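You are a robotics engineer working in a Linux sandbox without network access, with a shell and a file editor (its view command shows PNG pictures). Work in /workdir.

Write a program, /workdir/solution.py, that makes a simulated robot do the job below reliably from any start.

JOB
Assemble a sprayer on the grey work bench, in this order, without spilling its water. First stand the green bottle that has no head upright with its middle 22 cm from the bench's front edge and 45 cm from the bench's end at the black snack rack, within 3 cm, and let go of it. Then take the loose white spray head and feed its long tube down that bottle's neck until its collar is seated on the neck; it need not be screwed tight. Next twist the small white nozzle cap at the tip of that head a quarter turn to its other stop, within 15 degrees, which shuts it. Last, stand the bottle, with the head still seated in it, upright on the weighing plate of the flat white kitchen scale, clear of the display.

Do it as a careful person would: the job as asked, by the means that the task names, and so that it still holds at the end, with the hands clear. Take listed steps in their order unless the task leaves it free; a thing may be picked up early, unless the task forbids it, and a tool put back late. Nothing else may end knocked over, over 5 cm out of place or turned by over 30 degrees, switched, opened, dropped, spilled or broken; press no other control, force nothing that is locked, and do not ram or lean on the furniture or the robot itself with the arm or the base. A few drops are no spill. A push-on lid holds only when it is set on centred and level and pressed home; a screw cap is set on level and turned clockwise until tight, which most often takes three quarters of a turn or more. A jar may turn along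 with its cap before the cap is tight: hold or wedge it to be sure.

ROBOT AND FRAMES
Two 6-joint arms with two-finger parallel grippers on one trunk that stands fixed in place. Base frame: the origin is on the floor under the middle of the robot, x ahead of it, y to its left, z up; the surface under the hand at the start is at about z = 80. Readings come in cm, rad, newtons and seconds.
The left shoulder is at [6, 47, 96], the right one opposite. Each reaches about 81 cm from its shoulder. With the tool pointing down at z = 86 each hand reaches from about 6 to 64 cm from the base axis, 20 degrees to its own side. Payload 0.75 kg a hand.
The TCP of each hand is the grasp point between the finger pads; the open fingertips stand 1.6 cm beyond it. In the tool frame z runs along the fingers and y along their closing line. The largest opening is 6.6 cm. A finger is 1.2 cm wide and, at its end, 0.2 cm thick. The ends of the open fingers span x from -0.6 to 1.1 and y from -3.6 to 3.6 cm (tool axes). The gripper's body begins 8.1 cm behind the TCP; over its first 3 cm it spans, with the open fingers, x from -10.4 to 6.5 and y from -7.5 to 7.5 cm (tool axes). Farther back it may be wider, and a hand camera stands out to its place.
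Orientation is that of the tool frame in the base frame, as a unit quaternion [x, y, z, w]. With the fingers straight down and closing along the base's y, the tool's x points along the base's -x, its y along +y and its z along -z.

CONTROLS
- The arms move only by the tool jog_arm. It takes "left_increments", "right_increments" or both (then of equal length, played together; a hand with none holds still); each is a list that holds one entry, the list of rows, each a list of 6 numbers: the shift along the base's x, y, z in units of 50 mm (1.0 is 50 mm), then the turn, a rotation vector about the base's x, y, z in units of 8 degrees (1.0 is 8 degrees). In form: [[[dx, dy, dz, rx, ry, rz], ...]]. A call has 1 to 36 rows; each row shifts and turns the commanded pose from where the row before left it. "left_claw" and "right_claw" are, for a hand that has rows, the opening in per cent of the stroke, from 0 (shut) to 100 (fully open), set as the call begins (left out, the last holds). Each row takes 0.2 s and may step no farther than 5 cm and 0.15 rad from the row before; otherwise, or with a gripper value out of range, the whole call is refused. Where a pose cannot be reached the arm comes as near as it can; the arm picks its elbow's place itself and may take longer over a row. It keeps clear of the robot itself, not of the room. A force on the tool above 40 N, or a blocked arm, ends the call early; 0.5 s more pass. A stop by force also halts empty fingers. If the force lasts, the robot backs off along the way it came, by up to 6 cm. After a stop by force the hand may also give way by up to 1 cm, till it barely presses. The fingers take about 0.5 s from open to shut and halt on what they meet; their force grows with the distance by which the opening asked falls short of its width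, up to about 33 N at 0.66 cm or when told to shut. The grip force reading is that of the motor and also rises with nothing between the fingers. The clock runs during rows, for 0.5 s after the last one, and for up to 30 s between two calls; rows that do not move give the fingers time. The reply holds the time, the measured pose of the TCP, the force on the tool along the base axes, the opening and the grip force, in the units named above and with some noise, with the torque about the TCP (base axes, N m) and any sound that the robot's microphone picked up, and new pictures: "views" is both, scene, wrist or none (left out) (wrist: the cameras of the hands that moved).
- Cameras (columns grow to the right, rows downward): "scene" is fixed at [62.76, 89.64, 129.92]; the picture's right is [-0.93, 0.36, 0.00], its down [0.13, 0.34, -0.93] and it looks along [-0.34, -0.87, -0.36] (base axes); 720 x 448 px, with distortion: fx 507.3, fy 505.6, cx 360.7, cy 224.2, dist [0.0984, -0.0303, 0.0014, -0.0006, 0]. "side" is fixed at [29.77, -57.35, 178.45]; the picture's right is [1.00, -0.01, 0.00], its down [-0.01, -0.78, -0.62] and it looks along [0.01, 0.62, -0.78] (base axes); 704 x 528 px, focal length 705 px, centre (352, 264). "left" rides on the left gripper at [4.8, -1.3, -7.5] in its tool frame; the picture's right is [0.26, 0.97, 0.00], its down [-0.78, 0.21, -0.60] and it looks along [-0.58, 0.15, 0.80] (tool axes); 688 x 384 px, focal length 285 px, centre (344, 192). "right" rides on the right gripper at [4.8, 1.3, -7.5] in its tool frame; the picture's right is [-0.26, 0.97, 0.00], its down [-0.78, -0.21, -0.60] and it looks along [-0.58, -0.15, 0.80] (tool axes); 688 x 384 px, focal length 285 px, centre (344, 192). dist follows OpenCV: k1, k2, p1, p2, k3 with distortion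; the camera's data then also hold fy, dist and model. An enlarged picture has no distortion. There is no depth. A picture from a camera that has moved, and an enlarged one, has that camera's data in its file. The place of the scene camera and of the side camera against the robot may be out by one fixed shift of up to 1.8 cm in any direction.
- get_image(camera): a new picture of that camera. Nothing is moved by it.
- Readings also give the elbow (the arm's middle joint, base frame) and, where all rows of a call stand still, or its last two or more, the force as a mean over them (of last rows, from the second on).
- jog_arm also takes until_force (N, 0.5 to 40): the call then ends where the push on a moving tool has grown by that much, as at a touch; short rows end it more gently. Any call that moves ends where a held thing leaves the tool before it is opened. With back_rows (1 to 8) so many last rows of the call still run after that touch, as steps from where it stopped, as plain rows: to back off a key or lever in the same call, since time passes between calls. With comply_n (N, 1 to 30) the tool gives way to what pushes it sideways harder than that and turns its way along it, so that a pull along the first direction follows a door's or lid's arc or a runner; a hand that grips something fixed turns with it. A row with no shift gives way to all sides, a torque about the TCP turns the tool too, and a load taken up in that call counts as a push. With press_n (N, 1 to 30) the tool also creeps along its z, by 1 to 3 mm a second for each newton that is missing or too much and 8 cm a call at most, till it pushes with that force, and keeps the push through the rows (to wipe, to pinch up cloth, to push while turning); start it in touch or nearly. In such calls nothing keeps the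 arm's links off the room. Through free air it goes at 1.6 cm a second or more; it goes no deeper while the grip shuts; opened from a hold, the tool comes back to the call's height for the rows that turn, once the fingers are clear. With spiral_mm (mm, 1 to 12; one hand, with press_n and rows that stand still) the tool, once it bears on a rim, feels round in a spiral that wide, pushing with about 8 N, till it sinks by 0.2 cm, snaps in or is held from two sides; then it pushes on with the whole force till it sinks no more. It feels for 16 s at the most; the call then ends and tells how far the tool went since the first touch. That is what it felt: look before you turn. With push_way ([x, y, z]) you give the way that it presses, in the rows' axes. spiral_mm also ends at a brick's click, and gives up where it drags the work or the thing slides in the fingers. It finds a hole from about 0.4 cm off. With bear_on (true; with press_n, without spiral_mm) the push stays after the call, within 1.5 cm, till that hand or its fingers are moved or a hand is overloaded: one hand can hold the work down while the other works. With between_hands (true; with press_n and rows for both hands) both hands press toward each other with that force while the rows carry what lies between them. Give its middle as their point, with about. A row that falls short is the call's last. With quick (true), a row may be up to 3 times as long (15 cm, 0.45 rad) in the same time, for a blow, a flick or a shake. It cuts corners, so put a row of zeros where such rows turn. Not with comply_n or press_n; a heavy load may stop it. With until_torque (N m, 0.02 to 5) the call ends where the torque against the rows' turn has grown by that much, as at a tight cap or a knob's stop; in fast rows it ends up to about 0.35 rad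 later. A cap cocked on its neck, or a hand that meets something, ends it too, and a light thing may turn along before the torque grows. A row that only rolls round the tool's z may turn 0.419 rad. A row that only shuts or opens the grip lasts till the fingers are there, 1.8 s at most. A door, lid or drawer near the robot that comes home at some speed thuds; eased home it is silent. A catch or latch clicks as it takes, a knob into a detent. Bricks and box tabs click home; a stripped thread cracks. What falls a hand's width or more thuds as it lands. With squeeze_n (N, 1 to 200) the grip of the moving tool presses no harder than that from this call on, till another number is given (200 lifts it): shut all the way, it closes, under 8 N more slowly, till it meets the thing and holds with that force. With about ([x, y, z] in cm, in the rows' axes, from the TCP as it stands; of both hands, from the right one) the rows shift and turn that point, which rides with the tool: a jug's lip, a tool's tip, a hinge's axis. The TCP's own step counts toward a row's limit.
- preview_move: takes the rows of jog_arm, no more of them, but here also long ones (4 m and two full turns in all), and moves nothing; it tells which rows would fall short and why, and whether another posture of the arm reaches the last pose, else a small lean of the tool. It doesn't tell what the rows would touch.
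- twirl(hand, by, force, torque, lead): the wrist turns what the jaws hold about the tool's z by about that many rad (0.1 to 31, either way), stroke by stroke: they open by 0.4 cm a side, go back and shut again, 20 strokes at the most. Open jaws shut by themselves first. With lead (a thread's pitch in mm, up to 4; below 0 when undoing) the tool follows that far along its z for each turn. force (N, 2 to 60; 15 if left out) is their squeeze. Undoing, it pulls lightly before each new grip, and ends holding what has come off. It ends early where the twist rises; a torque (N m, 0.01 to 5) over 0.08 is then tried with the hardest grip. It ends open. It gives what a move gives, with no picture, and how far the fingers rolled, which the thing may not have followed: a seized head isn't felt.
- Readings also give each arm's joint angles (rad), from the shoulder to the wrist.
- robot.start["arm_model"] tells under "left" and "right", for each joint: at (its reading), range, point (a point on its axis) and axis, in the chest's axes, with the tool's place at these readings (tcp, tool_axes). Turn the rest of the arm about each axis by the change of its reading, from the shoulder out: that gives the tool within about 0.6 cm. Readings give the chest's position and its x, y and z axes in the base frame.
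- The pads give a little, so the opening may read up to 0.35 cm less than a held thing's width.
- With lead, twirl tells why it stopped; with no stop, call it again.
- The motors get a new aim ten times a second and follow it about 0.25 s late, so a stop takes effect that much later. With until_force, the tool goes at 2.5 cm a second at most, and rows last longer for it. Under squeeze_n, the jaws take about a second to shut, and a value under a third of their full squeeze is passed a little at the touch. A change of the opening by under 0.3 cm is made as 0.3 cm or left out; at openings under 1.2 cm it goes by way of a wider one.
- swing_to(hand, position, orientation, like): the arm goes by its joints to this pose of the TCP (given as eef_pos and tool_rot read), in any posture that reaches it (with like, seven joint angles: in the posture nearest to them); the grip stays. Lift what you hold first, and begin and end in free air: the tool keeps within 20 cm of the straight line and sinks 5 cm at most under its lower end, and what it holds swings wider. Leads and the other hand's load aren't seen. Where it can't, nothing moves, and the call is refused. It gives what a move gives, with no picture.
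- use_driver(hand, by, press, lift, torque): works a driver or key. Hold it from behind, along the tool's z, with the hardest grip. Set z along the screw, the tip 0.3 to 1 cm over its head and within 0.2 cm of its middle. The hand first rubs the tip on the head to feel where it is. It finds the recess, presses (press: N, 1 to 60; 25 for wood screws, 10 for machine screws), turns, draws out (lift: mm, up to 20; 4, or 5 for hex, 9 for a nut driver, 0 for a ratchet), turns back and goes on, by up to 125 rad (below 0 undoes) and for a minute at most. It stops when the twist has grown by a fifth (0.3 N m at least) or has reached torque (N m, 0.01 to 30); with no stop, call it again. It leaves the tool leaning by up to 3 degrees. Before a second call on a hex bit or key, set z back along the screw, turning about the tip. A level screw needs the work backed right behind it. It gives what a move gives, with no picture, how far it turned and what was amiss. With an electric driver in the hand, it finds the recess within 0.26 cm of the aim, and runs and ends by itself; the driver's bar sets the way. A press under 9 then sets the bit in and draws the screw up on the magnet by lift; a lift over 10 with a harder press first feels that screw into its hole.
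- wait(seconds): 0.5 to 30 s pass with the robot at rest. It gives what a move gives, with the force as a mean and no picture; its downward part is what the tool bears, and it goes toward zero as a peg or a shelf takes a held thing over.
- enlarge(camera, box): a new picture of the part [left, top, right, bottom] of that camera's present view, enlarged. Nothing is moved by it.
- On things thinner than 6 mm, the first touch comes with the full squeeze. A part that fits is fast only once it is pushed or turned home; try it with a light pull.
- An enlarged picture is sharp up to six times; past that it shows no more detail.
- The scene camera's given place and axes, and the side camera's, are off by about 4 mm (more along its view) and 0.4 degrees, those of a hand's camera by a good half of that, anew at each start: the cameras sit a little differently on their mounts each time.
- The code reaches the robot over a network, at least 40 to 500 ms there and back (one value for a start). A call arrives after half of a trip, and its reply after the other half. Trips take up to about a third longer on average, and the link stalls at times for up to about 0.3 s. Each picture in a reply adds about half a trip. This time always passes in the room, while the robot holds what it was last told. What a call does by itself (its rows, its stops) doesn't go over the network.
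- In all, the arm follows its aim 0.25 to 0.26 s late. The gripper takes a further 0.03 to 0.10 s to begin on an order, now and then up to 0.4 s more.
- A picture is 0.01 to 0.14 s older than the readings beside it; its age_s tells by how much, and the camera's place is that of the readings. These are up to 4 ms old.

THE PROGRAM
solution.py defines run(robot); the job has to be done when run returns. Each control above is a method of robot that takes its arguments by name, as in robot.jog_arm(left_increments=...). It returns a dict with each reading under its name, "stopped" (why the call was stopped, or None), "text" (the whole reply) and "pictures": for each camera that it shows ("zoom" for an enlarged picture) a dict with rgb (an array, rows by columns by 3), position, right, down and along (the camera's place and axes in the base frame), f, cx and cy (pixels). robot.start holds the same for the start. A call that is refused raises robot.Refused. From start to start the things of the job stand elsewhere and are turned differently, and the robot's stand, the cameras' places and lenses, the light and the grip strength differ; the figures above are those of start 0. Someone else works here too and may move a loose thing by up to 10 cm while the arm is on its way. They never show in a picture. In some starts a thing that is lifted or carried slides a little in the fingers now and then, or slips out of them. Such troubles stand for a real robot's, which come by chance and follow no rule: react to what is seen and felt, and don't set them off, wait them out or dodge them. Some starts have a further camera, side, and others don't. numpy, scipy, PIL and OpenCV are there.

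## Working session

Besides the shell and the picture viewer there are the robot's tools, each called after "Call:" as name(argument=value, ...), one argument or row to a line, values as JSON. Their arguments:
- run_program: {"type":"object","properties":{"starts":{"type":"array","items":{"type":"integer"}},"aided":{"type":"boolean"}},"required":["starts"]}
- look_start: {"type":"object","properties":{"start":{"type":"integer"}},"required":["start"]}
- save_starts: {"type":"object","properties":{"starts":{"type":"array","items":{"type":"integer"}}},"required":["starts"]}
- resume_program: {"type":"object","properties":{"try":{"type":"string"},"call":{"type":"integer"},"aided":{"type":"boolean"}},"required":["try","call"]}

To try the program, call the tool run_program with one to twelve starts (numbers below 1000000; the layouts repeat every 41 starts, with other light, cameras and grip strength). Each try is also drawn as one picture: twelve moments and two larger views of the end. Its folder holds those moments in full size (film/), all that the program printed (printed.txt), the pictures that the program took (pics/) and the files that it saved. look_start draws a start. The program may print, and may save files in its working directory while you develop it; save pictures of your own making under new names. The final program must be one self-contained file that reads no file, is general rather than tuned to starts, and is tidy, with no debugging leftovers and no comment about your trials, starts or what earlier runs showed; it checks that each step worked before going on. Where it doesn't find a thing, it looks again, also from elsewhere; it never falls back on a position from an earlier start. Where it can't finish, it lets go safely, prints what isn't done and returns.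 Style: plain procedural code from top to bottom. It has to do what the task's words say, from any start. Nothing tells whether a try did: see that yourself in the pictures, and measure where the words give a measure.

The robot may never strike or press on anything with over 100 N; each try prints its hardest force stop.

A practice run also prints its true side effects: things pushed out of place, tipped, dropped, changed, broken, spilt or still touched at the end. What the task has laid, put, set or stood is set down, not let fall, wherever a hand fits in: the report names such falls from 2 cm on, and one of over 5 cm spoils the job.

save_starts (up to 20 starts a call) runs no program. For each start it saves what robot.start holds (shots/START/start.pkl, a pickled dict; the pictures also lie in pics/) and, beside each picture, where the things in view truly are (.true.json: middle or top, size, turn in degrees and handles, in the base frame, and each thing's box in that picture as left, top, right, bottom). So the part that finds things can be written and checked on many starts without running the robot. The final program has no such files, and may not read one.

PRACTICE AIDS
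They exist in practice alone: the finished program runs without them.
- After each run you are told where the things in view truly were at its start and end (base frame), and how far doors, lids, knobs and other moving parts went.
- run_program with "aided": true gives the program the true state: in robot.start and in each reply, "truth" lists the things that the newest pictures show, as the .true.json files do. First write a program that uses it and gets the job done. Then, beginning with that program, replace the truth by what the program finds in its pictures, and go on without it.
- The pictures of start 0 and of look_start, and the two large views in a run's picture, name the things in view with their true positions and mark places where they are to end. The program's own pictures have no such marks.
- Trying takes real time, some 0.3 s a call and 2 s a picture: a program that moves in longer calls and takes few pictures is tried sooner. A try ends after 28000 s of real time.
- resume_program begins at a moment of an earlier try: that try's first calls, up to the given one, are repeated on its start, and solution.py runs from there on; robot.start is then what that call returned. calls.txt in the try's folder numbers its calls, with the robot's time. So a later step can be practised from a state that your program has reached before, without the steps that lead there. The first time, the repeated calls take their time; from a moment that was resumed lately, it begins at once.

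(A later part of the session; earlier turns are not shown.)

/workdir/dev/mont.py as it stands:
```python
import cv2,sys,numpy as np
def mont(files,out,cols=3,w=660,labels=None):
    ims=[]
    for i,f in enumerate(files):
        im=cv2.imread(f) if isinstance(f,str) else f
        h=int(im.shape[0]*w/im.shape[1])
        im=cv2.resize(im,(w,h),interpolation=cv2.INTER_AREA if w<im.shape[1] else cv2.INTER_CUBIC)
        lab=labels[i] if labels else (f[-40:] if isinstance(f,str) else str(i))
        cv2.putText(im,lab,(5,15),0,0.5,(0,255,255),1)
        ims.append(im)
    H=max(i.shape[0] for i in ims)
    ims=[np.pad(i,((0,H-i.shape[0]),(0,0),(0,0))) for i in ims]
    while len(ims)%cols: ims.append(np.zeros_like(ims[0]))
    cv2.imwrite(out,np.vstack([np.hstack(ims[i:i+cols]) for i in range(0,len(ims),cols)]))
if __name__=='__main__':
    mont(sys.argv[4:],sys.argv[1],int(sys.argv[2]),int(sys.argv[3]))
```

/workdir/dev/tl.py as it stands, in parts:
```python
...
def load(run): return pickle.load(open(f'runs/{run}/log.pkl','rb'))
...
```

```bash
cd /workdir; mkdir -p src; cat > src/10_motion.py <<'E'
# ---------------------------------------------------------------- geometry

def unit(v):
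    v = np.asarray(v, float)
    return v / np.linalg.norm(v, axis=-1, keepdims=True)


def rot(vector):
    return cv2.Rodrigues(np.asarray(vector, float))[0]


def turn_of(pose):
    return Rotation.from_matrix(pose[:3, :3]).as_rotvec()


def frame(position, axes=np.eye(3)):
    pose = np.eye(4)
    pose[:3, :3], pose[:3, 3] = axes, position
    return pose


def spin(axis, degrees):
    return frame([0, 0, 0], rot(unit(axis) * np.radians(degrees)))


def carry(pose, points):
    return np.asarray(points, float) @ pose[:3, :3].T + pose[:3, 3]


def blend(a, b, part):
    return frame(a[:3, 3] + part * (b[:3, 3] - a[:3, 3]), rot(part * turn_of(b @ inv(a))) @ a[:3, :3])


def gap(a, b):
    """Distance (cm) and angle (degrees) between two poses."""
    return norm(a[:3, 3] - b[:3, 3]), np.degrees(norm(turn_of(a @ inv(b))))


def bearing(v):
    return np.degrees(np.arctan2(v[1], v[0]))


def wrap(degrees):
    return (degrees + 180) % 360 - 180


def aim(point, heading, pitch, roll=0.0, back=0.0):
    """Tool pose that points at a point from `back` cm away; at roll 0 the camera is on top."""
    return frame(point) @ spin(Z, heading) @ spin(Y, pitch + 90) @ spin(Z, 180 + roll) @ frame(-back * Z)


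# ---------------------------------------------------------------- arms

def call(name, **arguments):
    reply = getattr(now['robot'], name)(**arguments)
    if 'left_eef_pos' in reply:
        now['reading'] = reply
    return reply


def tool(hand):
    reading = now['reading']
    return frame(reading[hand + '_eef_pos'], Rotation.from_quat(reading[hand + '_tool_rot']).as_matrix())


def joints(hand):
    return np.array(now['reading'][hand + '_joint angles'])[JOINTS]


def opening(hand):
    return now['reading'][hand + '_gripper_width']


def set_up_arms(robot):
    now.update(robot=robot, reading=robot.start)
    chest = frame(robot.start['chest position'], np.array(robot.start['chest axes']).T)
    for hand in HANDS:
        model = {key: np.array(value, float) for key, value in robot.start['arm_model'][hand].items()}
        arms[hand] = dict(
            at=model['at'][JOINTS], range=model['range'][JOINTS],
            point=carry(chest, model['point'][JOINTS]), axis=unit(model['axis'][JOINTS] @ chest[:3, :3].T),
            tool=chest @ frame(model['tcp'], Rotation.from_matrix(model['tool_axes'].T).as_matrix()),
            command=tool(hand), lag=LAG.copy(), way=np.zeros(6, int))


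def forward(hand, angles):
    """Tool pose, joint places and joint axes at these joint angles."""
    arm = arms[hand]
    pose, places, axes = np.eye(4), [], []
    for point, axis, angle in zip(arm['point'], arm['axis'], angles - arm['at']):
        places.append(carry(pose, point))
        axes.append(pose[:3, :3] @ axis)
        turn = rot(axis * angle)
        pose = pose @ frame(point - turn @ point, turn)
    return pose @ arm['tool'], np.array(places), np.array(axes)


def inverse(hand, goal, angles):
    """Joint angles for a tool pose, found from a guess, and the miss that is left (cm)."""
    low, high = arms[hand]['range'].T
    for _ in range(25):
        pose, places, axes = forward(hand, angles)
        miss = np.r_[goal[:3, 3] - pose[:3, 3], 20 * turn_of(goal @ inv(pose))]
        if norm(miss) < 0.005:
            break
        slope = np.c_[np.cross(axes, pose[:3, 3] - places), 20 * axes].T
        step = np.linalg.solve(slope.T @ slope + (0.05 + 0.3 * norm(miss)) * np.eye(6), slope.T @ miss)
        angles = np.clip(angles + step / max(1, 1.5 * abs(step).max()), low, high)
    return angles, norm(miss)


def strain(hand, angles):
    """How awkward a posture is: near a joint limit, at full stretch or with a straight wrist."""
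    low, high = arms[hand]['range'].T
    places = forward(hand, angles)[1]
    near_limit = np.maximum(0, 0.3 - np.minimum(angles - low, high - angles)).sum() / 0.15
    stretched = max(0, norm(places[4] - places[1]) - 55.5) / 2
    straight = max(0, 0.45 - abs(angles[4])) / 0.15
    return near_limit ** 2 + stretched ** 2 + straight ** 2


def posture(hand, poses, guesses=None):
    """The easiest posture in which to pass through these poses: (cost, joint angles at the first)."""
    if guesses is None:
        arm = arms[hand]
        waist = np.radians(bearing(poses[0][:3, 3] - arm['point'][0])) * np.sign(arm['axis'][0][2])
        guesses = [np.array([waist, 0.2, 1.5, roll, bend, twist]) for roll, bend in WRISTS for twist in (-1.6, 1.6)]
    best, tried = (np.inf, None), []
    for guess in guesses:
        first, miss = inverse(hand, poses[0], guess)
        if miss > 0.1 or any(abs(first - other).max() < 0.1 for other in tried):
            continue
        tried.append(first)
        angles, cost = first, strain(hand, first)
        for a, b in zip(poses, poses[1:]):
            count = int(max(gap(a, b)[0] / 5, gap(a, b)[1] / 15)) + 1
            for i in range(count):
                angles, miss = inverse(hand, blend(a, b, (i + 1) / count), angles)
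                cost = max(cost, strain(hand, angles)) if miss < 0.1 else np.inf
                if cost == np.inf:
                    break
        cost += 0.05 * abs(first - joints(hand)).sum()
        if cost < best[0]:
            best = cost, first
    return best


def send(hand, commands, rest=1, **options):
    """Play a list of commanded poses as rows; returns why the arm stopped, if it did."""
    arm = arms[hand]
    rows = []
    for command in commands:
        shift, turn = command[:3, 3] - arm['command'][:3, 3], turn_of(command @ inv(arm['command']))
        count = int(max(norm(shift) / 4.5, norm(turn) / 0.14)) + 1
        rows += [list(np.r_[shift / 5, turn / np.radians(8)] / count)] * count
        arm['command'] = command
    rows += [[0.0] * 6] * rest
    for i in range(0, len(rows), 36):
        stopped = call('jog_arm', **{hand + '_increments': [rows[i:i + 36]]}, **options)['stopped']
        if stopped:
            arm['command'] = tool(hand)
            return stopped
    return None


def glide(hand, goals, pace=2.0, turn_pace=6.0, **options):
    """Go straight through the goals, each joint led by the lag that its friction causes."""
    arm = arms[hand]
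    pose = tool(hand)
    angles = began = inverse(hand, pose, joints(hand))[0]
    lead = inverse(hand, arm['command'], angles)[0] - angles
    lead[3:] = np.clip(lead[3:], -0.01, 0.01)
    way, driven, commands = arm['way'].copy(), np.zeros(6, bool), []
    for goal in goals:
        count = int(max(gap(pose, goal)[0] / pace, gap(pose, goal)[1] / turn_pace)) + 1
        for i in range(count):
            between = blend(pose, goal, (i + 1) / count)
            ahead = inverse(hand, between, angles)[0]
            moving = abs(ahead - began) > 0.0012
            way[moving], driven[moving] = (ahead > began)[moving], True
            lead[moving] = arm['lag'][way, range(6)][moving]
            angles, began = ahead, np.where(moving, ahead, began)
            commands.append(forward(hand, angles + lead)[0] @ inv(forward(hand, angles)[0]) @ between)
        pose = goal
    stopped = send(hand, commands, **options)
    if not stopped:
        seen = np.clip(angles + lead - inverse(hand, tool(hand), angles)[0], LAG[0] - LAG_SPREAD, LAG[1] + LAG_SPREAD)
        for j in np.flatnonzero(driven[:3]):
            arm['lag'][way[j], j] = np.clip(seen[j], *(LAG[way[j], j] + LAG_SPREAD[j] * np.array([-1, 1])))
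    arm['way'] = way
    return stopped


def move(hand, goal, within=0.3, **options):
    """Go straight to a pose and correct until the reading is close enough to it."""
    for _ in range(5):
        stopped = glide(hand, [goal], **options)
        if stopped or gap(tool(hand), goal)[0] < within:
            break
    return stopped


def swing(hand, goal, angles=None):
    """Go to a pose by the joints, through free air; returns whether the arm got there."""
    if angles is None:
        angles = posture(hand, [goal])[1]
    if angles is None:
        return False
    try:
        reply = call('swing_to', hand=hand, position=list(goal[:3, 3]),
                     orientation=list(Rotation.from_matrix(goal[:3, :3]).as_quat()), like=list(np.insert(angles, 2, 0.0)))
    except now['robot'].Refused as refusal:
        note('swing refused', refusal)
        return False
    arms[hand]['command'] = tool(hand) if reply['stopped'] else goal
    return gap(tool(hand), goal)[0] < 4


def grip(hand, width, squeeze=200):
    """Set the opening (cm); at 0 the fingers close on what is between them with that squeeze."""
    send(hand, [], rest=6 if width == 0 else 3, squeeze_n=squeeze, **{hand + '_claw': min(100.0, width / 6.6 * 100)})
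    return opening(hand)


E
cat > src/00_head.py <<'E'
import cv2
import numpy as np
from numpy.linalg import inv, norm
from scipy.spatial.transform import Rotation

X, Y, Z = np.eye(3)
HANDS = ('left', 'right')
JOINTS = [0, 1, 3, 4, 5, 6]
WRISTS = ((0.0, 1.2), (0.0, -0.8), (1.5, 0.8), (-1.5, 0.8), (1.5, -0.8), (-1.5, -0.8))
# Command less reading (rad) of each joint after it has moved down (first row) or up (second row).
LAG = np.array([[-4.3, -35, -13, -2, -5, -5], [4.3, -2, 1.5, 2, 5, 5]]) / 1000
LAG_SPREAD = np.array([3, 20, 8, 0, 0, 0]) / 1000

now, arms = {}, {}


E
cat > dev/dbg.py <<'E'
# ---- development only
import pickle, time
np.set_printoptions(precision=2, suppress=True, linewidth=220)
LOG = []
_call = call
def call(name, **kw):
    r = _call(name, **kw)
    if 'truth' in r: now['truth'] = r['truth']
    if r.get('stopped'): print('STOPPED', len(LOG), name, r['stopped'])
    LOG.append((name, kw, r))
    return r
def note(*a): print('[%d t=%.0f]' % (len(LOG) - 1, now['reading']['time_s']), *a)
def tdict():
    T = {}
    for x in now['truth']: T.setdefault(x['name'], []).append(x)
    return T
def true_head():
    T = tdict(); n = T["green bottle's nozzle"][0]
    tr = min(T['trigger'], key=lambda a: norm(np.array(a['pivot']) - n['pivot']))
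    x = unit(n['axis']); y = np.array(tr['axis'], float); y = unit(y - x * (x @ y))
    return frame(n['pivot'], np.c_[x, y, np.cross(x, y)]) @ frame([-5.5, 0, -5.3])
def true_bottle():
    b = tdict()['green spray bottle'][0]
    return np.array(b['centre']) - [0, 0, 7.1], b['tilt']
def show(hand, tag='', goal=None):
    r = now['reading']
    note(tag, hand, 'p', tool(hand)[:3, 3], 'q', joints(hand), 'F', r[hand + '_contact_force'], 'T', r[hand + '_wrist_torque'], 'w', opening(hand), r[hand + '_grip_force'], '' if goal is None else (tool(hand)[:3, 3] - goal[:3, 3], round(gap(tool(hand), goal)[1], 1)))
def tstate(tag=''):
    try:
        H = true_head(); b, t = true_bottle()
        note(tag, 'TRUE bottle', b, t, 'head-neck', H[:3, 3] - b, 'hz', H[:3, 2], 'yaw %.0f' % bearing(H[:3, 0]), 'nozzle', tdict()["green bottle's nozzle"][0]['now'])
    except Exception as e: note(tag, 'no truth', repr(e))
def dump():
    for n, kw, r in LOG:
        for p in (r.get('pictures') or {}).values():
            if isinstance(p.get('rgb'), np.ndarray) and False: p['rgb'] = None
    pickle.dump(LOG, open('log.pkl', 'wb'))
E
cat > dev/e4.py <<'E'
def run(robot):
    set_up_arms(robot); now['truth'] = robot.start['truth']; LOG.append(('start', {}, robot.start))
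    try: body(robot)
    finally: dump()
def pic(c): return call('get_image', camera=c)['pictures'][c]
def pick(hand, options):
    t = time.time()
    res = [(posture(hand, poses), i) for i, (poses, extra) in enumerate(options)]
    (c, q), i = min(res, key=lambda r: r[0][0] + options[r[1]][1])
    note('plan', [round(float(r[0][0]), 1) for r in res], i, q, '%.1fs' % (time.time() - t))
    return i, q
def body(robot):
    T = tdict(); s = T["strip for the arms' bases"][0]['top']; spot = np.array([s[0] + 9, s[1] + 30, 80.])
    pan = np.array(T['kitchen scale pan'][0]['top'])
    B, _ = true_bottle(); sh = arms['left']['point'][0]; shr = arms['right']['point'][0]
    swing('right', aim([28, -35, 112], 20, 90, 180)); show('right')
    opts = []
    for off in (-30, 30):
        for pitch in (20, 30):
            h0 = bearing(B - sh) + off; h1 = bearing(spot - sh) + off
            g = aim(B + [0, 0, 13.6], h0, pitch); e = aim(spot + [0, 0, 13.6], h1, pitch)
            opts.append(([frame([0, 0, 4]) @ g @ frame([0, 0, -9]), g, e, e @ frame([0, 0, -8])], 0))
    i, q = pick('left', opts); pre, g, e, out = opts[i][0]
    swing('left', pre, q); show('left', 'pre', pre); pic('left')
    move('left', g @ frame([0, 0, -4]), .15); show('left', 'near', g @ frame([0, 0, -4])); pic('left')
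    move('left', g, .1); show('left', 'at', g); pic('left')
    grip('left', 0, 20); show('left', 'grip'); pic('left'); pic('side'); tstate()
    up = frame([0, 0, 2])
    move('left', up @ g); show('left', 'up', up @ g); tstate()
    move('left', up @ e); show('left', 'over', up @ e); tstate()
    for dz in (1, .5, .2, 0, -.3, -.6):
        glide('left', [frame([0, 0, dz]) @ e], rest=3); show('left', 'down', e); tstate()
    grip('left', 6.6); tstate(); move('left', out); glide('left', [frame([0, 0, 12]) @ out]); tstate()
    B, _ = true_bottle(); H = true_head()
    G = aim([0.6, 0, 4.6], 180, 40)
    g = H @ G; pre = g @ frame([0, 0, -12])
    i, q = pick('left', [([pre, g, frame([0, 0, 15]) @ g], 0)])
    swing('left', pre, q); show('left', 'pre', pre); pic('left')
    move('left', g @ frame([0, 0, -6]), .15); pic('left'); move('left', g, .1); show('left', 'at', g); pic('left'); tstate()
    grip('left', 0, 25); show('left', 'grip'); pic('left'); tstate()
    move('left', frame([0, 0, 22]) @ g, 1); tstate(); note('held', inv(true_head()) @ tool('left'))
    opts = []
    for off in (-35, -25, 25, 35):
        seat = frame(B + [0, 0, 12.85]) @ spin(Z, bearing(sh - B) + off)
        opts.append(([frame([0, 0, 16]) @ seat @ G, seat @ G], 0))
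    i, q = pick('left', opts); top, low = opts[i][0]; seat = low @ inv(G)
    swing('left', top, q); show('left', 'top', top); tstate()
    swing('right', aim(B + [0, 0, 20], bearing(B - shr) + 25, 10, 0, 14)); pic('right'); pic('side')
    def servo(goal, n=2):
        for _ in range(n):
            D = goal @ inv(true_head()); move('left', D @ tool('left'), .08); tstate('servo')
    servo(frame([0, 0, 14.5]) @ seat @ frame([-.7, 0, 0])); pic('right')
    servo(frame([0, 0, 7]) @ seat, 1); pic('right')
    servo(frame([0, 0, 2.2]) @ seat); pic('right'); pic('left')
    a = tool('left')
    for dz in (.6, 1.2, 1.8, 2.2, 2.6):
        glide('left', [frame([0, 0, -dz]) @ a], rest=3); show('left', 'seat'); tstate()
    pic('right')
    grip('left', 6.6); tstate('released'); pic('right'); pic('left')
    move('left', tool('left') @ frame([0, 0, -12]), 1); tstate(); pic('left'); pic('scene')
E
cat src/00_head.py src/10_motion.py dev/dbg.py dev/e4.py > solution.py; python3 -c "import solution"
```

```text
(no output)
```

Call:
run_program(
  starts=[3],
  aided=true,
)

```text
start 3: the program ran to its end; ended at 107 s after 92 calls; force stops 0; side effects: none; picture: runs/007_start3/film.png
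truly, at the start (base frame, cm): green spray bottle middle [61.0, 10.2, 87.1], turned -44.0 degrees; strip for the arms' bases top [40.0, -24.0, 80.0], turned -90.0 degrees; hooded spray head middle [31.3, 35.2, 82.5], turned -93.0 degrees; green bottle's nozzle middle [31.0, 28.9, 89.6], turned to 90.0 degrees (shut 0.0, open 90.0); kitchen scale pan top [42.6, -17.0, 81.8], turned -90.0 degrees; trigger middle [31.2, 32.0, 87.8], turned to -0.0 degrees (shut 0.0, open 20.0); kitchen scale tare button middle [32.2, -22.5, 81.9], slid to -0.0 (shut 0.0, open 0.2); kitchen scale middle [40.8, -17.0, 80.9], turned -90.0 degrees
truly, at the end (base frame, cm): green spray bottle middle [49.4, 6.1, 87.1], turned -55.0 degrees; strip for the arms' bases top [40.0, -24.0, 80.0], turned -90.0 degrees; hooded spray head middle [49.1, 6.8, 90.7], turned -68.0 degrees; green bottle's nozzle middle [47.2, 11.7, 98.7], turned to 90.0 degrees (shut 0.0, open 90.0); kitchen scale pan top [42.6, -17.0, 81.8], turned -90.0 degrees; trigger middle [47.5, 10.7, 95.2], turned to -0.0 degrees (shut 0.0, open 20.0); kitchen scale middle [40.8, -17.0, 80.9], turned -90.0 degrees; kitchen scale tare button middle [32.2, -22.5, 81.9], slid to -0.0 (shut 0.0, open 0.2); cleaning cloth middle [68.2, 36.3, 80.3], its own corners [[56.6, 47.1, 80.5], [57.2, 25.4, 80.3], [79.2, 25.9, 80.3], [78.6, 47.7, 80.3]], 100% lying open
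truly, parts that move: green bottle's nozzle turns from 0 (shut) to 90 (open) degrees: 90 at the start, 90 to 90 on the way, 90 at the end; trigger turns from 0 (shut) to 20 (open) degrees: -0 at the start, -0 to -0 on the way, -0 at the end; kitchen scale tare button slides from 0 (shut) to 2 (open) mm: -0 at the start, -0 to -0 on the way, -0 at the end; trigger turns from 0 (shut) to 20 (open) degrees: -0 at the start, -0 to -0 on the way, -0 at the end; trigger turns from 0 (shut) to 20 (open) degrees: -0 at the start, -0 to -0 on the way, -0 at the end; clear bottle's nozzle turns from 0 (shut) to 90 (open) degrees: 90 at the start, 90 to 90 on the way, 90 at the end; trigger turns from 0 (shut) to 20 (open) degrees: -0 at the start, -0 to -0 on the way, -0 at the end; top black drawer unit drawer slides from 0 (shut) to 485 (open) mm: 0 at the start, 0 to 0 on the way, 0 at the end
 -0.76  0.57]
 [-0.01  1.    0.04 -0.57]
 [ 0.76  0.04 -0.65  4.62]
 [ 0.    0.    0.    1.  ]]
[49 t=62] plan [0.3, 0.1, 0.3, 0.5] 1 [0.61 0.35 1.08 0.53 1.   2.43] 0.1s
[50 t=64] top left p [ 48.82   6.75 112.34] q [0.61 0.36 1.09 0.52 1.01 2.43] F [-18.2, 11.3, -8.3] T [0.27, 0.14, -0.19] w 2.44 20.0 (array([-0.26,  0.09, -1.11]), np.float64(1.8))
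[50 t=64]  TRUE bottle [49.3  6.1 80. ] 0 head-neck [-0.45  0.76 28.14] hz [-0.01 -0.04  1.  ] yaw 114 nozzle 90.0
[58 t=73] servo TRUE bottle [49.3  6.1 80. ] 0 head-neck [ 0.38 -0.59 27.3 ] hz [-0.01 -0.    1.  ] yaw 112 nozzle 90.0
[61 t=76] servo TRUE bottle [49.3  6.1 80. ] 0 head-neck [ 0.21 -0.66 27.25] hz [ 0.   -0.01  1.  ] yaw 112 nozzle 90.0
[67 t=82] servo TRUE bottle [49.3  6.1 80. ] 0 head-neck [ 0.2  -0.14 20.16] hz [-0.01  0.01  1.  ] yaw 112 nozzle 90.0
[73 t=88] servo TRUE bottle [49.3  6.1 80. ] 0 head-neck [ 0.11  0.14 14.85] hz [ 0.   -0.01  1.  ] yaw 112 nozzle 90.0
[78 t=94] servo TRUE bottle [49.3  6.1 80. ] 0 head-neck [ 0.03  0.09 15.  ] hz [0.01 0.   1.  ] yaw 112 nozzle 90.0
[81 t=96] seat left p [48.82  5.96 98.37] q [0.6  0.44 1.46 0.86 0.69 1.99] F [1.9, -0.6, 5.0] T [0.12, 0.08, -0.16] w 2.44 20.4 
[81 t=96]  TRUE bottle [49.3  6.1 80. ] 0 head-neck [-0.22 -0.03 14.2 ] hz [0.01 0.   1.  ] yaw 112 nozzle 90.0
[82 t=97] seat left p [49.07  6.01 98.03] q [0.6  0.44 1.46 0.87 0.68 1.97] F [-1.0, -1.0, 3.8] T [0.03, -0.23, 0.21] w 2.44 19.8 
[82 t=97]  TRUE bottle [49.3  6.1 80. ] 0 head-neck [ 0.08  0.01 13.8 ] hz [0. 0. 1.] yaw 112 nozzle 90.0
[83 t=99] seat left p [49.08  5.99 97.59] q [0.6  0.45 1.46 0.88 0.67 1.95] F [3.4, -2.2, 7.5] T [0.25, 0.22, -0.24] w 2.44 19.6 
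[83 t=99]  TRUE bottle [49.4  6.1 80. ] 0 head-neck [-0.02 -0.03 13.4 ] hz [0.01 0.   1.  ] yaw 112 nozzle 90.0
[84 t=100] seat left p [49.13  5.92 97.58] q [0.6  0.45 1.47 0.9  0.66 1.94] F [8.8, -4.8, 11.1] T [0.19, 0.22, -0.25] w 2.42 20.2 
[84 t=100]  TRUE bottle [49.4  6.1 80. ] 1 head-neck [ 0.08 -0.03 13.4 ] hz [0.01 0.   1.  ] yaw 112 nozzle 90.0
[85 t=102] seat left p [49.14  5.84 97.57] q [0.6  0.45 1.48 0.92 0.66 1.92] F [5.6, -4.2, 15.4] T [0.08, 0.2, -0.27] w 2.42 19.5 
[85 t=102]  TRUE bottle [49.4  6.  80. ] 1 head-neck [ 0.06  0.02 13.35] hz [ 0.01 -0.01  1.  ] yaw 112 nozzle 90.0
[87 t=104] released TRUE bottle [49.4  6.1 80. ] 0 head-neck [-0.07 -0.01 13.4 ] hz [0. 0. 1.] yaw 112 nozzle 90.0
[90 t=106]  TRUE bottle [49.4  6.1 80. ] 0 head-neck [-0.07 -0.01 13.4 ] hz [0. 0. 1.] yaw 112 nozzle 90.0
```

```bash
cd /workdir; cut -c1-230 runs/007_start3/printed.txt | head -40; ls runs/007_start3/pics | grep png | tr '\n' ' '; P=runs/007_start3/pics; python3 dev/mont.py pics/m1.png 3 600 $(ls $P/*.png | grep -v 000_ | grep -E "left|right" | head -15)
```

```text
[1 t=2]  right p [ 28.2  -34.73 111.49] q [ 0.51 -0.32  1.72 -0.    1.77  0.16] F [9.5, 6.5, 7.5] T [-0.19, 0.33, -0.07] w 6.6 0.0 
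[1 t=2] plan [0.2, 0.2, 0.3, 0.3] 1 [0.31 0.41 1.46 1.13 0.76 1.68] 0.1s
[2 t=5] pre left p [ 57.44  17.07 101.8 ] q [0.32 0.42 1.46 1.11 0.76 1.68] F [2.5, -0.8, 5.3] T [0.07, 0.05, -0.29] w 6.6 0.0 (array([-0.12, -0.12, -0.3 ]), np.float64(0.8))
[8 t=11] near left p [59.43 13.27 95.48] q [0.38 0.6  1.39 1.23 0.66 1.56] F [20.4, -7.7, -4.8] T [0.0, 0.08, -0.24] w 6.6 0.0 (array([-0.04, -0.04, -0.12]), np.float64(0.3))
[14 t=17] at left p [61.1  10.3  93.71] q [0.42 0.71 1.25 1.2  0.63 1.62] F [0.6, -0.3, -7.9] T [-0.08, 0.13, -0.23] w 6.6 0.1 (array([0.1 , 0.1 , 0.11]), np.float64(0.4))
[16 t=19] grip left p [61.15 10.28 93.89] q [0.42 0.71 1.24 1.2  0.63 1.63] F [6.6, -3.1, -1.3] T [-0.04, 0.17, -0.28] w 2.58 20.2 
[18 t=19]  TRUE bottle [61.5 10.5 80.2] 3 head-neck [-30.25  21.99   2.31] hz [-0.06 -0.96  0.26] yaw 88 nozzle 90.0
[23 t=25] up left p [60.97 10.26 95.32] q [0.42 0.69 1.22 1.14 0.65 1.7 ] F [-1.4, 0.6, -10.3] T [-0.04, -0.14, 0.3] w 2.58 20.0 (array([-0.03,  0.06, -0.28]), np.float64(0.4))
[23 t=25]  TRUE bottle [61.2 10.4 81.6] 3 head-neck [-29.95  22.09   0.91] hz [-0.06 -0.96  0.26] yaw 88 nozzle 90.0
[24 t=28] over left p [49.11  6.2  95.78] q [0.57 0.47 1.6  1.34 0.62 1.43] F [16.8, -9.8, -6.4] T [0.01, 0.12, -0.25] w 2.58 20.2 (array([0.11, 0.2 , 0.18]), np.float64(0.4))
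[24 t=28]  TRUE bottle [49.5  6.3 82. ] 2 head-neck [-18.25  26.19   0.51] hz [-0.06 -0.96  0.26] yaw 88 nozzle 90.0
[25 t=29] down left p [48.91  6.07 94.47] q [0.57 0.49 1.61 1.39 0.61 1.37] F [3.6, -1.0, 5.4] T [0.08, -0.02, -0.01] w 2.58 20.2 (array([-0.09,  0.07,  0.87]), np.float64(0.6))
[25 t=29]  TRUE bottle [49.3  6.2 80.6] 2 head-neck [-18.05  26.29   1.91] hz [-0.06 -0.96  0.26] yaw 88 nozzle 90.0
[26 t=30] down left p [48.9   6.05 94.1 ] q [0.57 0.49 1.62 1.4  0.61 1.35] F [3.0, -1.5, 3.9] T [-0.01, 0.05, -0.22] w 2.58 20.3 (array([-0.1 ,  0.05,  0.5 ]), np.float64(0.6))
[26 t=30]  TRUE bottle [49.3  6.2 80.2] 2 head-neck [-18.05  26.29   2.31] hz [-0.06 -0.96  0.26] yaw 88 nozzle 90.0
[27 t=32] down left p [48.95  5.99 93.96] q [0.57 0.5  1.62 1.42 0.61 1.34] F [-4.1, 1.9, 5.4] T [0.12, -0.03, 0.0] w 2.58 19.8 (array([-0.05, -0.01,  0.36]), np.float64(0.5))
[27 t=32]  TRUE bottle [49.3  6.1 80.1] 2 head-neck [-18.05  26.39   2.41] hz [-0.06 -0.96  0.26] yaw 88 nozzle 90.0
[28 t=33] down left p [49.04  5.9  93.97] q [0.57 0.5  1.62 1.44 0.61 1.33] F [4.1, -1.3, 7.7] T [-0.07, 0.11, -0.35] w 2.58 20.2 (array([ 0.04, -0.1 ,  0.37]), np.float64(0.5))
[28 t=33]  TRUE bottle [49.4  6.1 80.1] 2 head-neck [-18.15  26.39   2.41] hz [-0.06 -0.96  0.26] yaw 88 nozzle 90.0
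[29 t=35] down left p [49.08  5.83 93.95] q [0.57 0.5  1.62 1.45 0.61 1.31] F [0.2, -1.2, 10.9] T [0.09, -0.03, 0.18] w 2.58 19.6 (array([ 0.08, -0.17,  0.35]), np.float64(0.9))
[29 t=35]  TRUE bottle [49.5  6.1 80.1] 2 head-neck [-18.25  26.39   2.41] hz [-0.06 -0.96  0.26] yaw 88 nozzle 90.0
[30 t=36] down left p [48.95  5.78 93.91] q [0.57 0.51 1.62 1.46 0.62 1.3 ] F [-2.1, -1.2, 15.3] T [0.08, -0.06, 0.16] w 2.58 20.2 (array([-0.05, -0.22,  0.31]), np.float64(1.2))
[30 t=36]  TRUE bottle [49.4  6.  80.1] 1 head-neck [-18.15  26.49   2.41] hz [-0.06 -0.96  0.26] yaw 88 nozzle 90.0
[31 t=38]  TRUE bottle [49.3  6.1 80. ] 0 head-neck [-18.05  26.39   2.51] hz [-0.06 -0.96  0.26] yaw 88 nozzle 90.0
[35 t=44]  TRUE bottle [49.3  6.1 80. ] 0 head-neck [-18.05  26.39   2.51] hz [-0.06 -0.96  0.26] yaw 88 nozzle 90.0
[35 t=44] plan [0.2] 0 [ 0.93  0.22  1.72 -0.28  1.54  2.5 ] 0.0s
[36 t=47] pre left p [30.73 23.01 95.07] q [ 0.93  0.22  1.72 -0.27  1.53  2.5 ] F [1.5, -0.9, 4.1] T [-0.3, -0.08, -0.07] w 6.6 0.2 (array([ 0.09, -0.14, -0.09]), np.float64(0.6))
[45 t=56] at left p [30.96 28.27 84.22] q [ 0.84  0.3   2.02 -0.34  1.15  2.54] F [-2.0, 1.2, -8.0] T [0.08, 0.07, 0.04] w 6.6 0.1 (array([-0.03,  0.06, -0.07]), np.float64(0.3))
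[46 t=56]  TRUE bottle [49.3  6.1 80. ] 0 head-neck [-18.05  26.39   2.51] hz [-0.06 -0.96  0.26] yaw 88 nozzle 90.0
[47 t=58] grip left p [31.01 28.23 84.26] q [ 0.84  0.3   2.02 -0.34  1.15  2.54] F [1.5, -1.6, -1.8] T [0.24, 0.12, 0.07] w 2.44 20.3 
[48 t=58]  TRUE bottle [49.3  6.1 80. ] 0 head-neck [-18.58  26.46   2.52] hz [-0.08 -0.96  0.26] yaw 94 nozzle 90.0
[49 t=62]  TRUE bottle [49.3  6.1 80. ] 0 head-neck [-18.43  26.39  24.48] hz [-0.1  -0.96  0.27] yaw 92 nozzle 90.0
[49 t=62] held [[-0.65  0.02 -0.76  0.57]
 [-0.01  1.    0.04 -0.57]
 [ 0.76  0.04 -0.65  4.62]
 [ 0.    0.    0.    1.  ]]
[49 t=62] plan [0.3, 0.1, 0.3, 0.5] 1 [0.61 0.35 1.08 0.53 1.   2.43] 0.1s
[50 t=64] top left p [ 48.82   6.75 112.34] q [0.61 0.36 1.09 0.52 1.01 2.43] F [-18.2, 11.3, -8.3] T [0.27, 0.14, -0.19] w 2.44 20.0 (array([-0.26,  0.09, -1.11]), np.float64(1.8))
[50 t=64]  TRUE bottle [49.3  6.1 80. ] 0 head-neck [-0.45  0.76 28.14] hz [-0.01 -0.04  1.  ] yaw 114 nozzle 90.0
[58 t=73] servo TRUE bottle [49.3  6.1 80. ] 0 head-neck [ 0.38 -0.59 27.3 ] hz [-0.01 -0.    1.  ] yaw 112 nozzle 90.0
000_left.png 000_right.png 000_scene.png 000_side.png 003_left.png 010_left.png 017_left.png 020_left.png 021_side.png 044_left.png 050_left.png 055_left.png 057_left.png 063_right.png 064_side.png 074_right.png 081_right.png 094_right.png 095_left.png 103_right.png 105_right.png 106_left.png 108_left.png 109_scene.png 
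```

View /workdir/pics/m1.png

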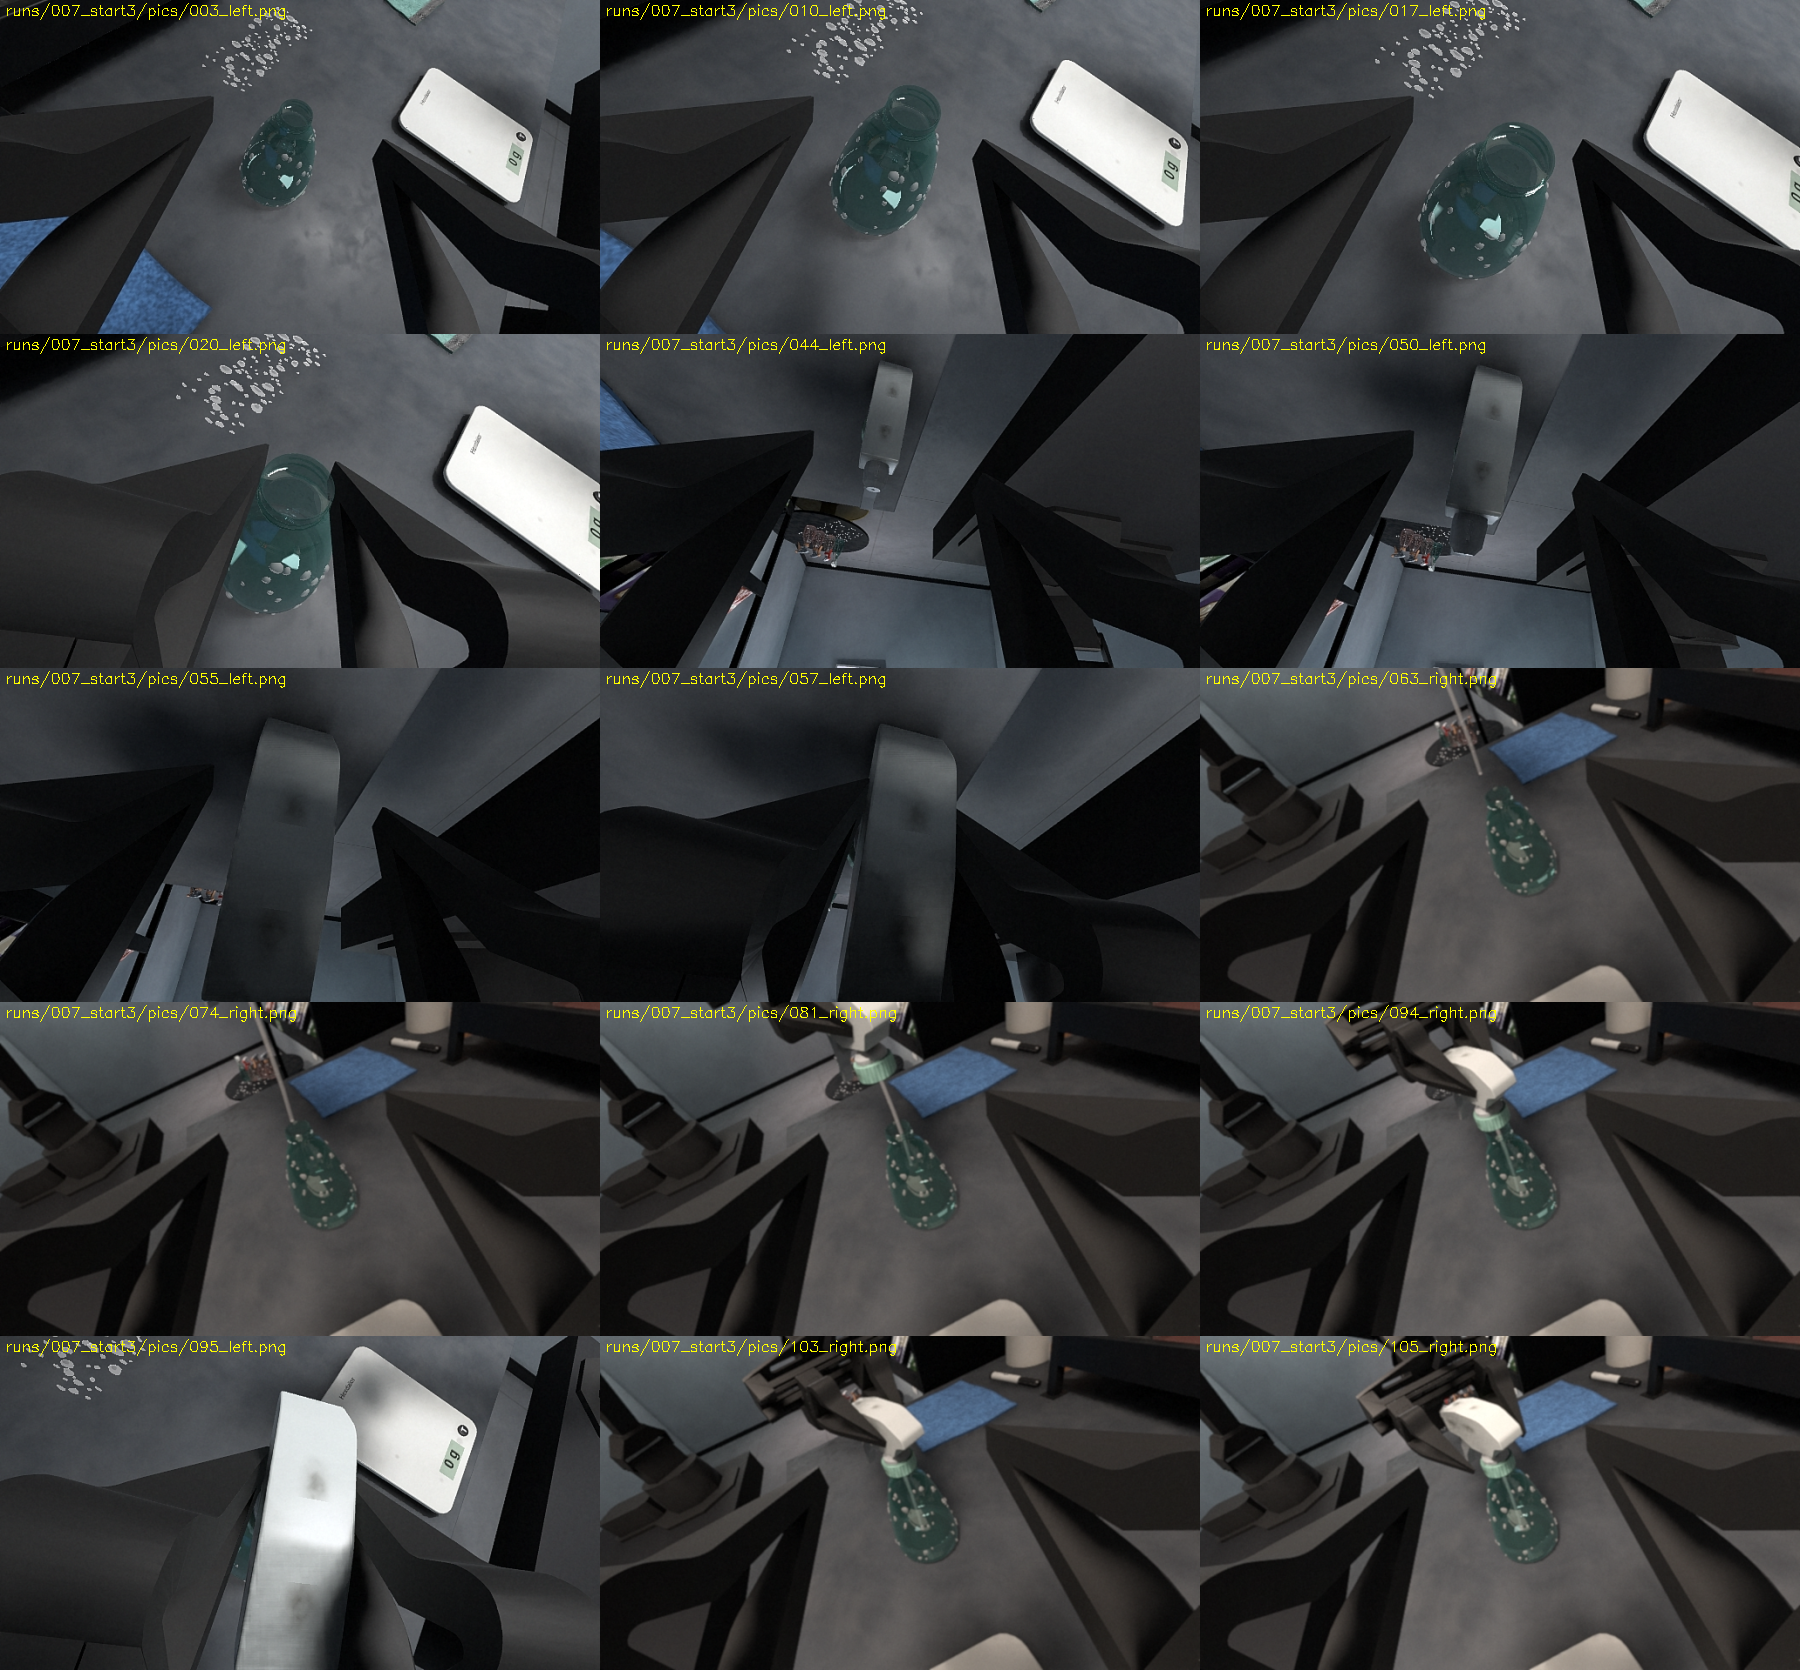

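```bash
cd /workdir; python3 - <<'E'
import pickle,glob,json
seen={}
for f in glob.glob('runs/*/log.pkl'):
    for n,k,r in pickle.load(open(f,'rb')):
        for t in r.get('truth',[]): seen.setdefault((t['name'],str(t.get('size'))),t)
for k,t in seen.items(): print({a:b for a,b in t.items() if a in('name','centre','size','foot_top_z','top')})
E
tail -12 runs/007_start3/calls.txt
cat > dev/e5.py <<'E'
def run(robot):
    set_up_arms(robot); now['truth'] = robot.start['truth']; LOG.append(('start', {}, robot.start))
    try: body(robot)
    finally: dump()
def pic(c): return call('get_image', camera=c)['pictures'][c]
def proj(c, P):
    d = np.asarray(P, float) - c['position']
    z = d @ c['along']; x = d @ c['right'] / z; y = d @ c['down'] / z
    return np.stack([c['cx'] + c['f'] * x, c['cy'] + c['f'] * y], -1)
def zoom(cam, P, rad):
    c = pic(cam); u = proj(c, P); s = c['f'] * rad / ((np.array(P) - c['position']) @ c['along'])
    H, W = c['rgb'].shape[:2]
    return call('enlarge', camera=cam, box=[int(max(0, u[0] - s)), int(max(0, u[1] - s)), int(min(W, u[0] + s)), int(min(H, u[1] + s))])
def body(robot):
    pic('side'); tstate(); B, _ = true_bottle()
    zoom('scene', B + [0, 0, 12], 8)
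    a = tool('left'); c = frame(B)
    def yaw(d, dz): return frame([0, 0, dz]) @ c @ spin(Z, d) @ inv(c) @ a
    for d in (10, 30, 50, 70, 50, 30, 10, -10, -30):
        glide('left', [yaw(d, -.3)], turn_pace=4); show('left', d); tstate(); note(tdict()['green spray bottle'][0]['yaw'], now['reading']['text'][-200:] if 'sound' in now['reading']['text'] else '')
    zoom('scene', B + [0, 0, 12], 8)
    for dz in (-.8, -1.3, -1.8):
        glide('left', [yaw(-30, dz)], turn_pace=4); show('left', dz); tstate()
    glide('left', [yaw(-30, 0)]); tstate()
    glide('left', [yaw(-30, 1.5)]); tstate()
E
cat src/00_head.py src/10_motion.py dev/dbg.py dev/e5.py > solution.py
```

```text
{'name': 'green spray bottle', 'centre': [58.1, 11.1, 87.1], 'size': [8.3, 8.3, 14.2], 'foot_top_z': [80.0, 94.2]}
{'name': "strip for the arms' bases", 'top': [35.0, -24.0, 80.0], 'size': [146.0, 25.0]}
{'name': 'hooded spray head', 'centre': [28.0, 35.4, 82.5], 'size': [8.9, 3.4, 19.1], 'foot_top_z': [75.7, 89.2]}
{'name': "green bottle's nozzle", 'centre': [28.0, 29.1, 89.6]}
{'name': 'kitchen scale pan', 'top': [39.3, -17.0, 81.8], 'size': [14.6, 14.0]}
{'name': 'trigger', 'centre': [28.0, 32.2, 87.8]}
{'name': 'kitchen scale tare button', 'centre': [28.9, -22.5, 81.9]}
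{'name': 'kitchen scale', 'centre': [37.5, -17.0, 80.9], 'size': [17.0, 22.0, 1.8], 'foot_top_z': [80.0, 81.8]}
{'name': 'sponge', 'centre': [57.0, -56.0, 81.6]}
{'name': 'cleaning cloth', 'centre': [73.2, 41.3, 80.3]}
{'name': "pink bottle's nozzle", 'centre': [100.0, 21.5, 105.2]}
{'name': 'pink-collared spray head', 'centre': [100.0, 16.8, 97.3], 'size': [7.7, 3.4, 18.0], 'foot_top_z': [88.3, 106.3]}
{'name': 'marker pen', 'centre': [90.0, 40.0, 80.9], 'size': [13.5, 2.0, 1.8], 'foot_top_z': [80.0, 81.8]}
{'name': 'pink spray bottle', 'centre': [100.0, 16.0, 94.4], 'size': [7.9, 7.9, 13.9], 'foot_top_z': [87.5, 101.4]}
{'name': "clear bottle's nozzle", 'centre': [100.0, 5.5, 105.2]}
{'name': 'red-collared spray head', 'centre': [100.0, 0.8, 97.3], 'size': [7.7, 3.4, 18.0], 'foot_top_z': [88.3, 106.3]}
{'name': 'top black drawer unit drawer', 'centre': [56.4, 22.0, 57.1]}
{'name': 'clear spray bottle', 'centre': [95.0, -5.0, 94.4], 'size': [7.9, 7.9, 13.9], 'foot_top_z': [87.5, 101.4]}
81 95.6 s jog_arm
82 97.1 s jog_arm
83 98.6 s jog_arm
84 100.3 s jog_arm
85 101.8 s jog_arm
86 102.0 s get_image
87 103.5 s jog_arm
88 103.8 s get_image
89 104.0 s get_image
90 106.2 s jog_arm
91 106.4 s get_image
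92 106.6 s get_image
```

Call:
resume_program(
  try="runs/007_start3",
  call=83,
  aided=true,
)

```text
start 3: the program ran to its end; ended at 123 s after 19 calls; force stops 0; side effects: bench sprayer green/cap is still touched; picture: runs/008_start3/film.png
truly, at the start (base frame, cm): green spray bottle middle [61.0, 10.2, 87.1], turned -44.0 degrees; strip for the arms' bases top [40.0, -24.0, 80.0], turned -90.0 degrees; hooded spray head middle [31.3, 35.2, 82.5], turned -93.0 degrees; green bottle's nozzle middle [31.0, 28.9, 89.6], turned to 90.0 degrees (shut 0.0, open 90.0); kitchen scale pan top [42.6, -17.0, 81.8], turned -90.0 degrees; trigger middle [31.2, 32.0, 87.8], turned to -0.0 degrees (shut 0.0, open 20.0); kitchen scale tare button middle [32.2, -22.5, 81.9], slid to -0.0 (shut 0.0, open 0.2); kitchen scale middle [40.8, -17.0, 80.9], turned -90.0 degrees
truly, at the end (base frame, cm): green spray bottle middle [49.2, 7.6, 89.5], turned -112.0 degrees; strip for the arms' bases top [40.0, -24.0, 80.0], turned -90.0 degrees; hooded spray head middle [49.6, 8.3, 93.1], turned -123.0 degrees; green bottle's nozzle middle [52.4, 13.1, 100.9], turned to 90.0 degrees (shut 0.0, open 90.0); kitchen scale pan top [42.6, -17.0, 81.8], turned -90.0 degrees; trigger middle [51.9, 12.1, 97.4], turned to -0.0 degrees (shut 0.0, open 20.0); kitchen scale middle [40.8, -17.0, 80.9], turned -90.0 degrees; kitchen scale tare button middle [32.2, -22.5, 81.9], slid to -0.0 (shut 0.0, open 0.2); cleaning cloth middle [68.2, 36.3, 80.3], its own corners [[56.6, 47.1, 80.5], [57.2, 25.4, 80.3], [79.2, 25.9, 80.3], [78.6, 47.7, 80.3]], 100% lying open
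truly, parts that move: green bottle's nozzle turns from 0 (shut) to 90 (open) degrees: 90 at the start, 90 to 90 on the way, 90 at the end; trigger turns from 0 (shut) to 20 (open) degrees: -0 at the start, -0 to -0 on the way, -0 at the end; kitchen scale tare button slides from 0 (shut) to 2 (open) mm: -0 at the start, -0 to -0 on the way, -0 at the end; trigger turns from 0 (shut) to 20 (open) degrees: -0 at the start, -0 to -0 on the way, -0 at the end; trigger turns from 0 (shut) to 20 (open) degrees: -0 at the start, -0 to -0 on the way, -0 at the end; clear bottle's nozzle turns from 0 (shut) to 90 (open) degrees: 90 at the start, 90 to 90 on the way, 90 at the end; trigger turns from 0 (shut) to 20 (open) degrees: -0 at the start, -0 to -0 on the way, -0 at the end; top black drawer unit drawer slides from 0 (shut) to 485 (open) mm: 0 at the start, 0 to 0 on the way, 0 at the end
59 0.11 0.27 3.04] F [12.8, -10.3, 6.3] T [0.27, 0.16, -0.08] w 2.44 20.0 
[7 t=107]  TRUE bottle [50.2  6.3 80. ] 1 head-neck [ 0.09  0.03 13.4 ] hz [0.01 0.01 1.  ] yaw 139 nozzle 90.0
[7 t=107] -29.0 
[8 t=110] 50 left p [50.19  6.33 97.36] q [0.62 0.43 1.51 0.88 0.53 2.04] F [16.5, -9.2, 2.8] T [0.11, -0.12, -0.34] w 2.42 19.9 
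[8 t=110]  TRUE bottle [50.6  6.5 80. ] 0 head-neck [-0.    0.01 13.4 ] hz [0. 0. 1.] yaw 119 nozzle 90.0
[8 t=110] -49.0 
[9 t=113] 30 left p [49.51  6.89 97.28] q [0.52 0.53 1.35 0.96 0.91 1.75] F [20.6, -10.3, -2.7] T [0.18, 0.05, -0.32] w 2.42 19.8 
[9 t=113]  TRUE bottle [49.8  6.9 80. ] 1 head-neck [ 0.03  0.06 13.4 ] hz [0.01 0.   1.  ] yaw 99 nozzle 90.0
[9 t=113] -69.0 
[10 t=116] 10 left p [49.42  7.1  98.26] q [0.48 0.7  1.02 0.93 1.31 1.64] F [27.4, -13.2, -2.7] T [0.16, 0.06, -0.29] w 2.42 20.0 
[10 t=116]  TRUE bottle [49.6  6.9 81.1] 1 head-neck [-0.    0.04 13.36] hz [-0.01  0.01  1.  ] yaw 79 nozzle 90.0
[10 t=116] -89.0 
[11 t=117] -10 left p [ 49.21   7.49 101.21] q [0.47 1.06 0.26 0.95 1.81 1.72] F [-3.5, 1.3, 1.2] T [-0.07, -0.16, 0.26] w 2.42 20.0 
[11 t=117]  TRUE bottle [50.3  7.1 84.5] 5 head-neck [-0.33  0.38 13.33] hz [-0.06  0.06  1.  ] yaw 59 nozzle 90.0
[11 t=117] -110.0 
[12 t=118] -30 left p [ 49.21   7.49 101.17] q [0.47 1.06 0.26 0.95 1.81 1.72] F [-0.3, -1.9, 2.5] T [-0.06, -0.17, 0.28] w 2.42 19.6 
[12 t=118]  TRUE bottle [50.1  7.2 84.1] 4 head-neck [-0.28  0.31 13.32] hz [-0.05  0.05  1.  ] yaw 59 nozzle 90.0
[12 t=118] -110.0 
[15 t=119] -0.8 left p [ 49.19   7.75 100.78] q [0.46 1.07 0.25 0.96 1.82 1.72] F [-9.4, 4.6, -0.9] T [-0.02, -0.18, 0.33] w 2.42 20.4 
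[15 t=119]  TRUE bottle [49.7  7.2 83.7] 3 head-neck [-0.27  0.36 13.37] hz [-0.03  0.05  1.  ] yaw 58 nozzle 90.0
[16 t=120] -1.3 left p [ 49.03   7.59 100.77] q [0.47 1.07 0.25 0.96 1.82 1.71] F [2.4, -2.7, 0.4] T [-0.02, -0.14, 0.26] w 2.42 20.0 
[16 t=120]  TRUE bottle [49.7  7.2 83.7] 4 head-neck [-0.22  0.33 13.38] hz [-0.03  0.06  1.  ] yaw 58 nozzle 90.0
[17 t=121] -1.8 left p [ 48.98   7.8  100.52] q [0.46 1.07 0.26 0.96 1.83 1.71] F [-8.5, 4.1, -3.2] T [-0.11, -0.15, 0.22] w 2.42 20.0 
[17 t=121]  TRUE bottle [49.5  7.4 83.4] 3 head-neck [-0.11  0.34 13.32] hz [-0.03  0.04  1.  ] yaw 57 nozzle 90.0
[18 t=122]  TRUE bottle [49.6  7.4 83.4] 3 head-neck [-0.16  0.31 13.42] hz [-0.04  0.05  1.  ] yaw 57 nozzle 90.0
[19 t=123]  TRUE bottle [49.2  7.6 82.4] 3 head-neck [-0.02  0.25 13.37] hz [-0.02  0.05  1.  ] yaw 57 nozzle 90.0
```

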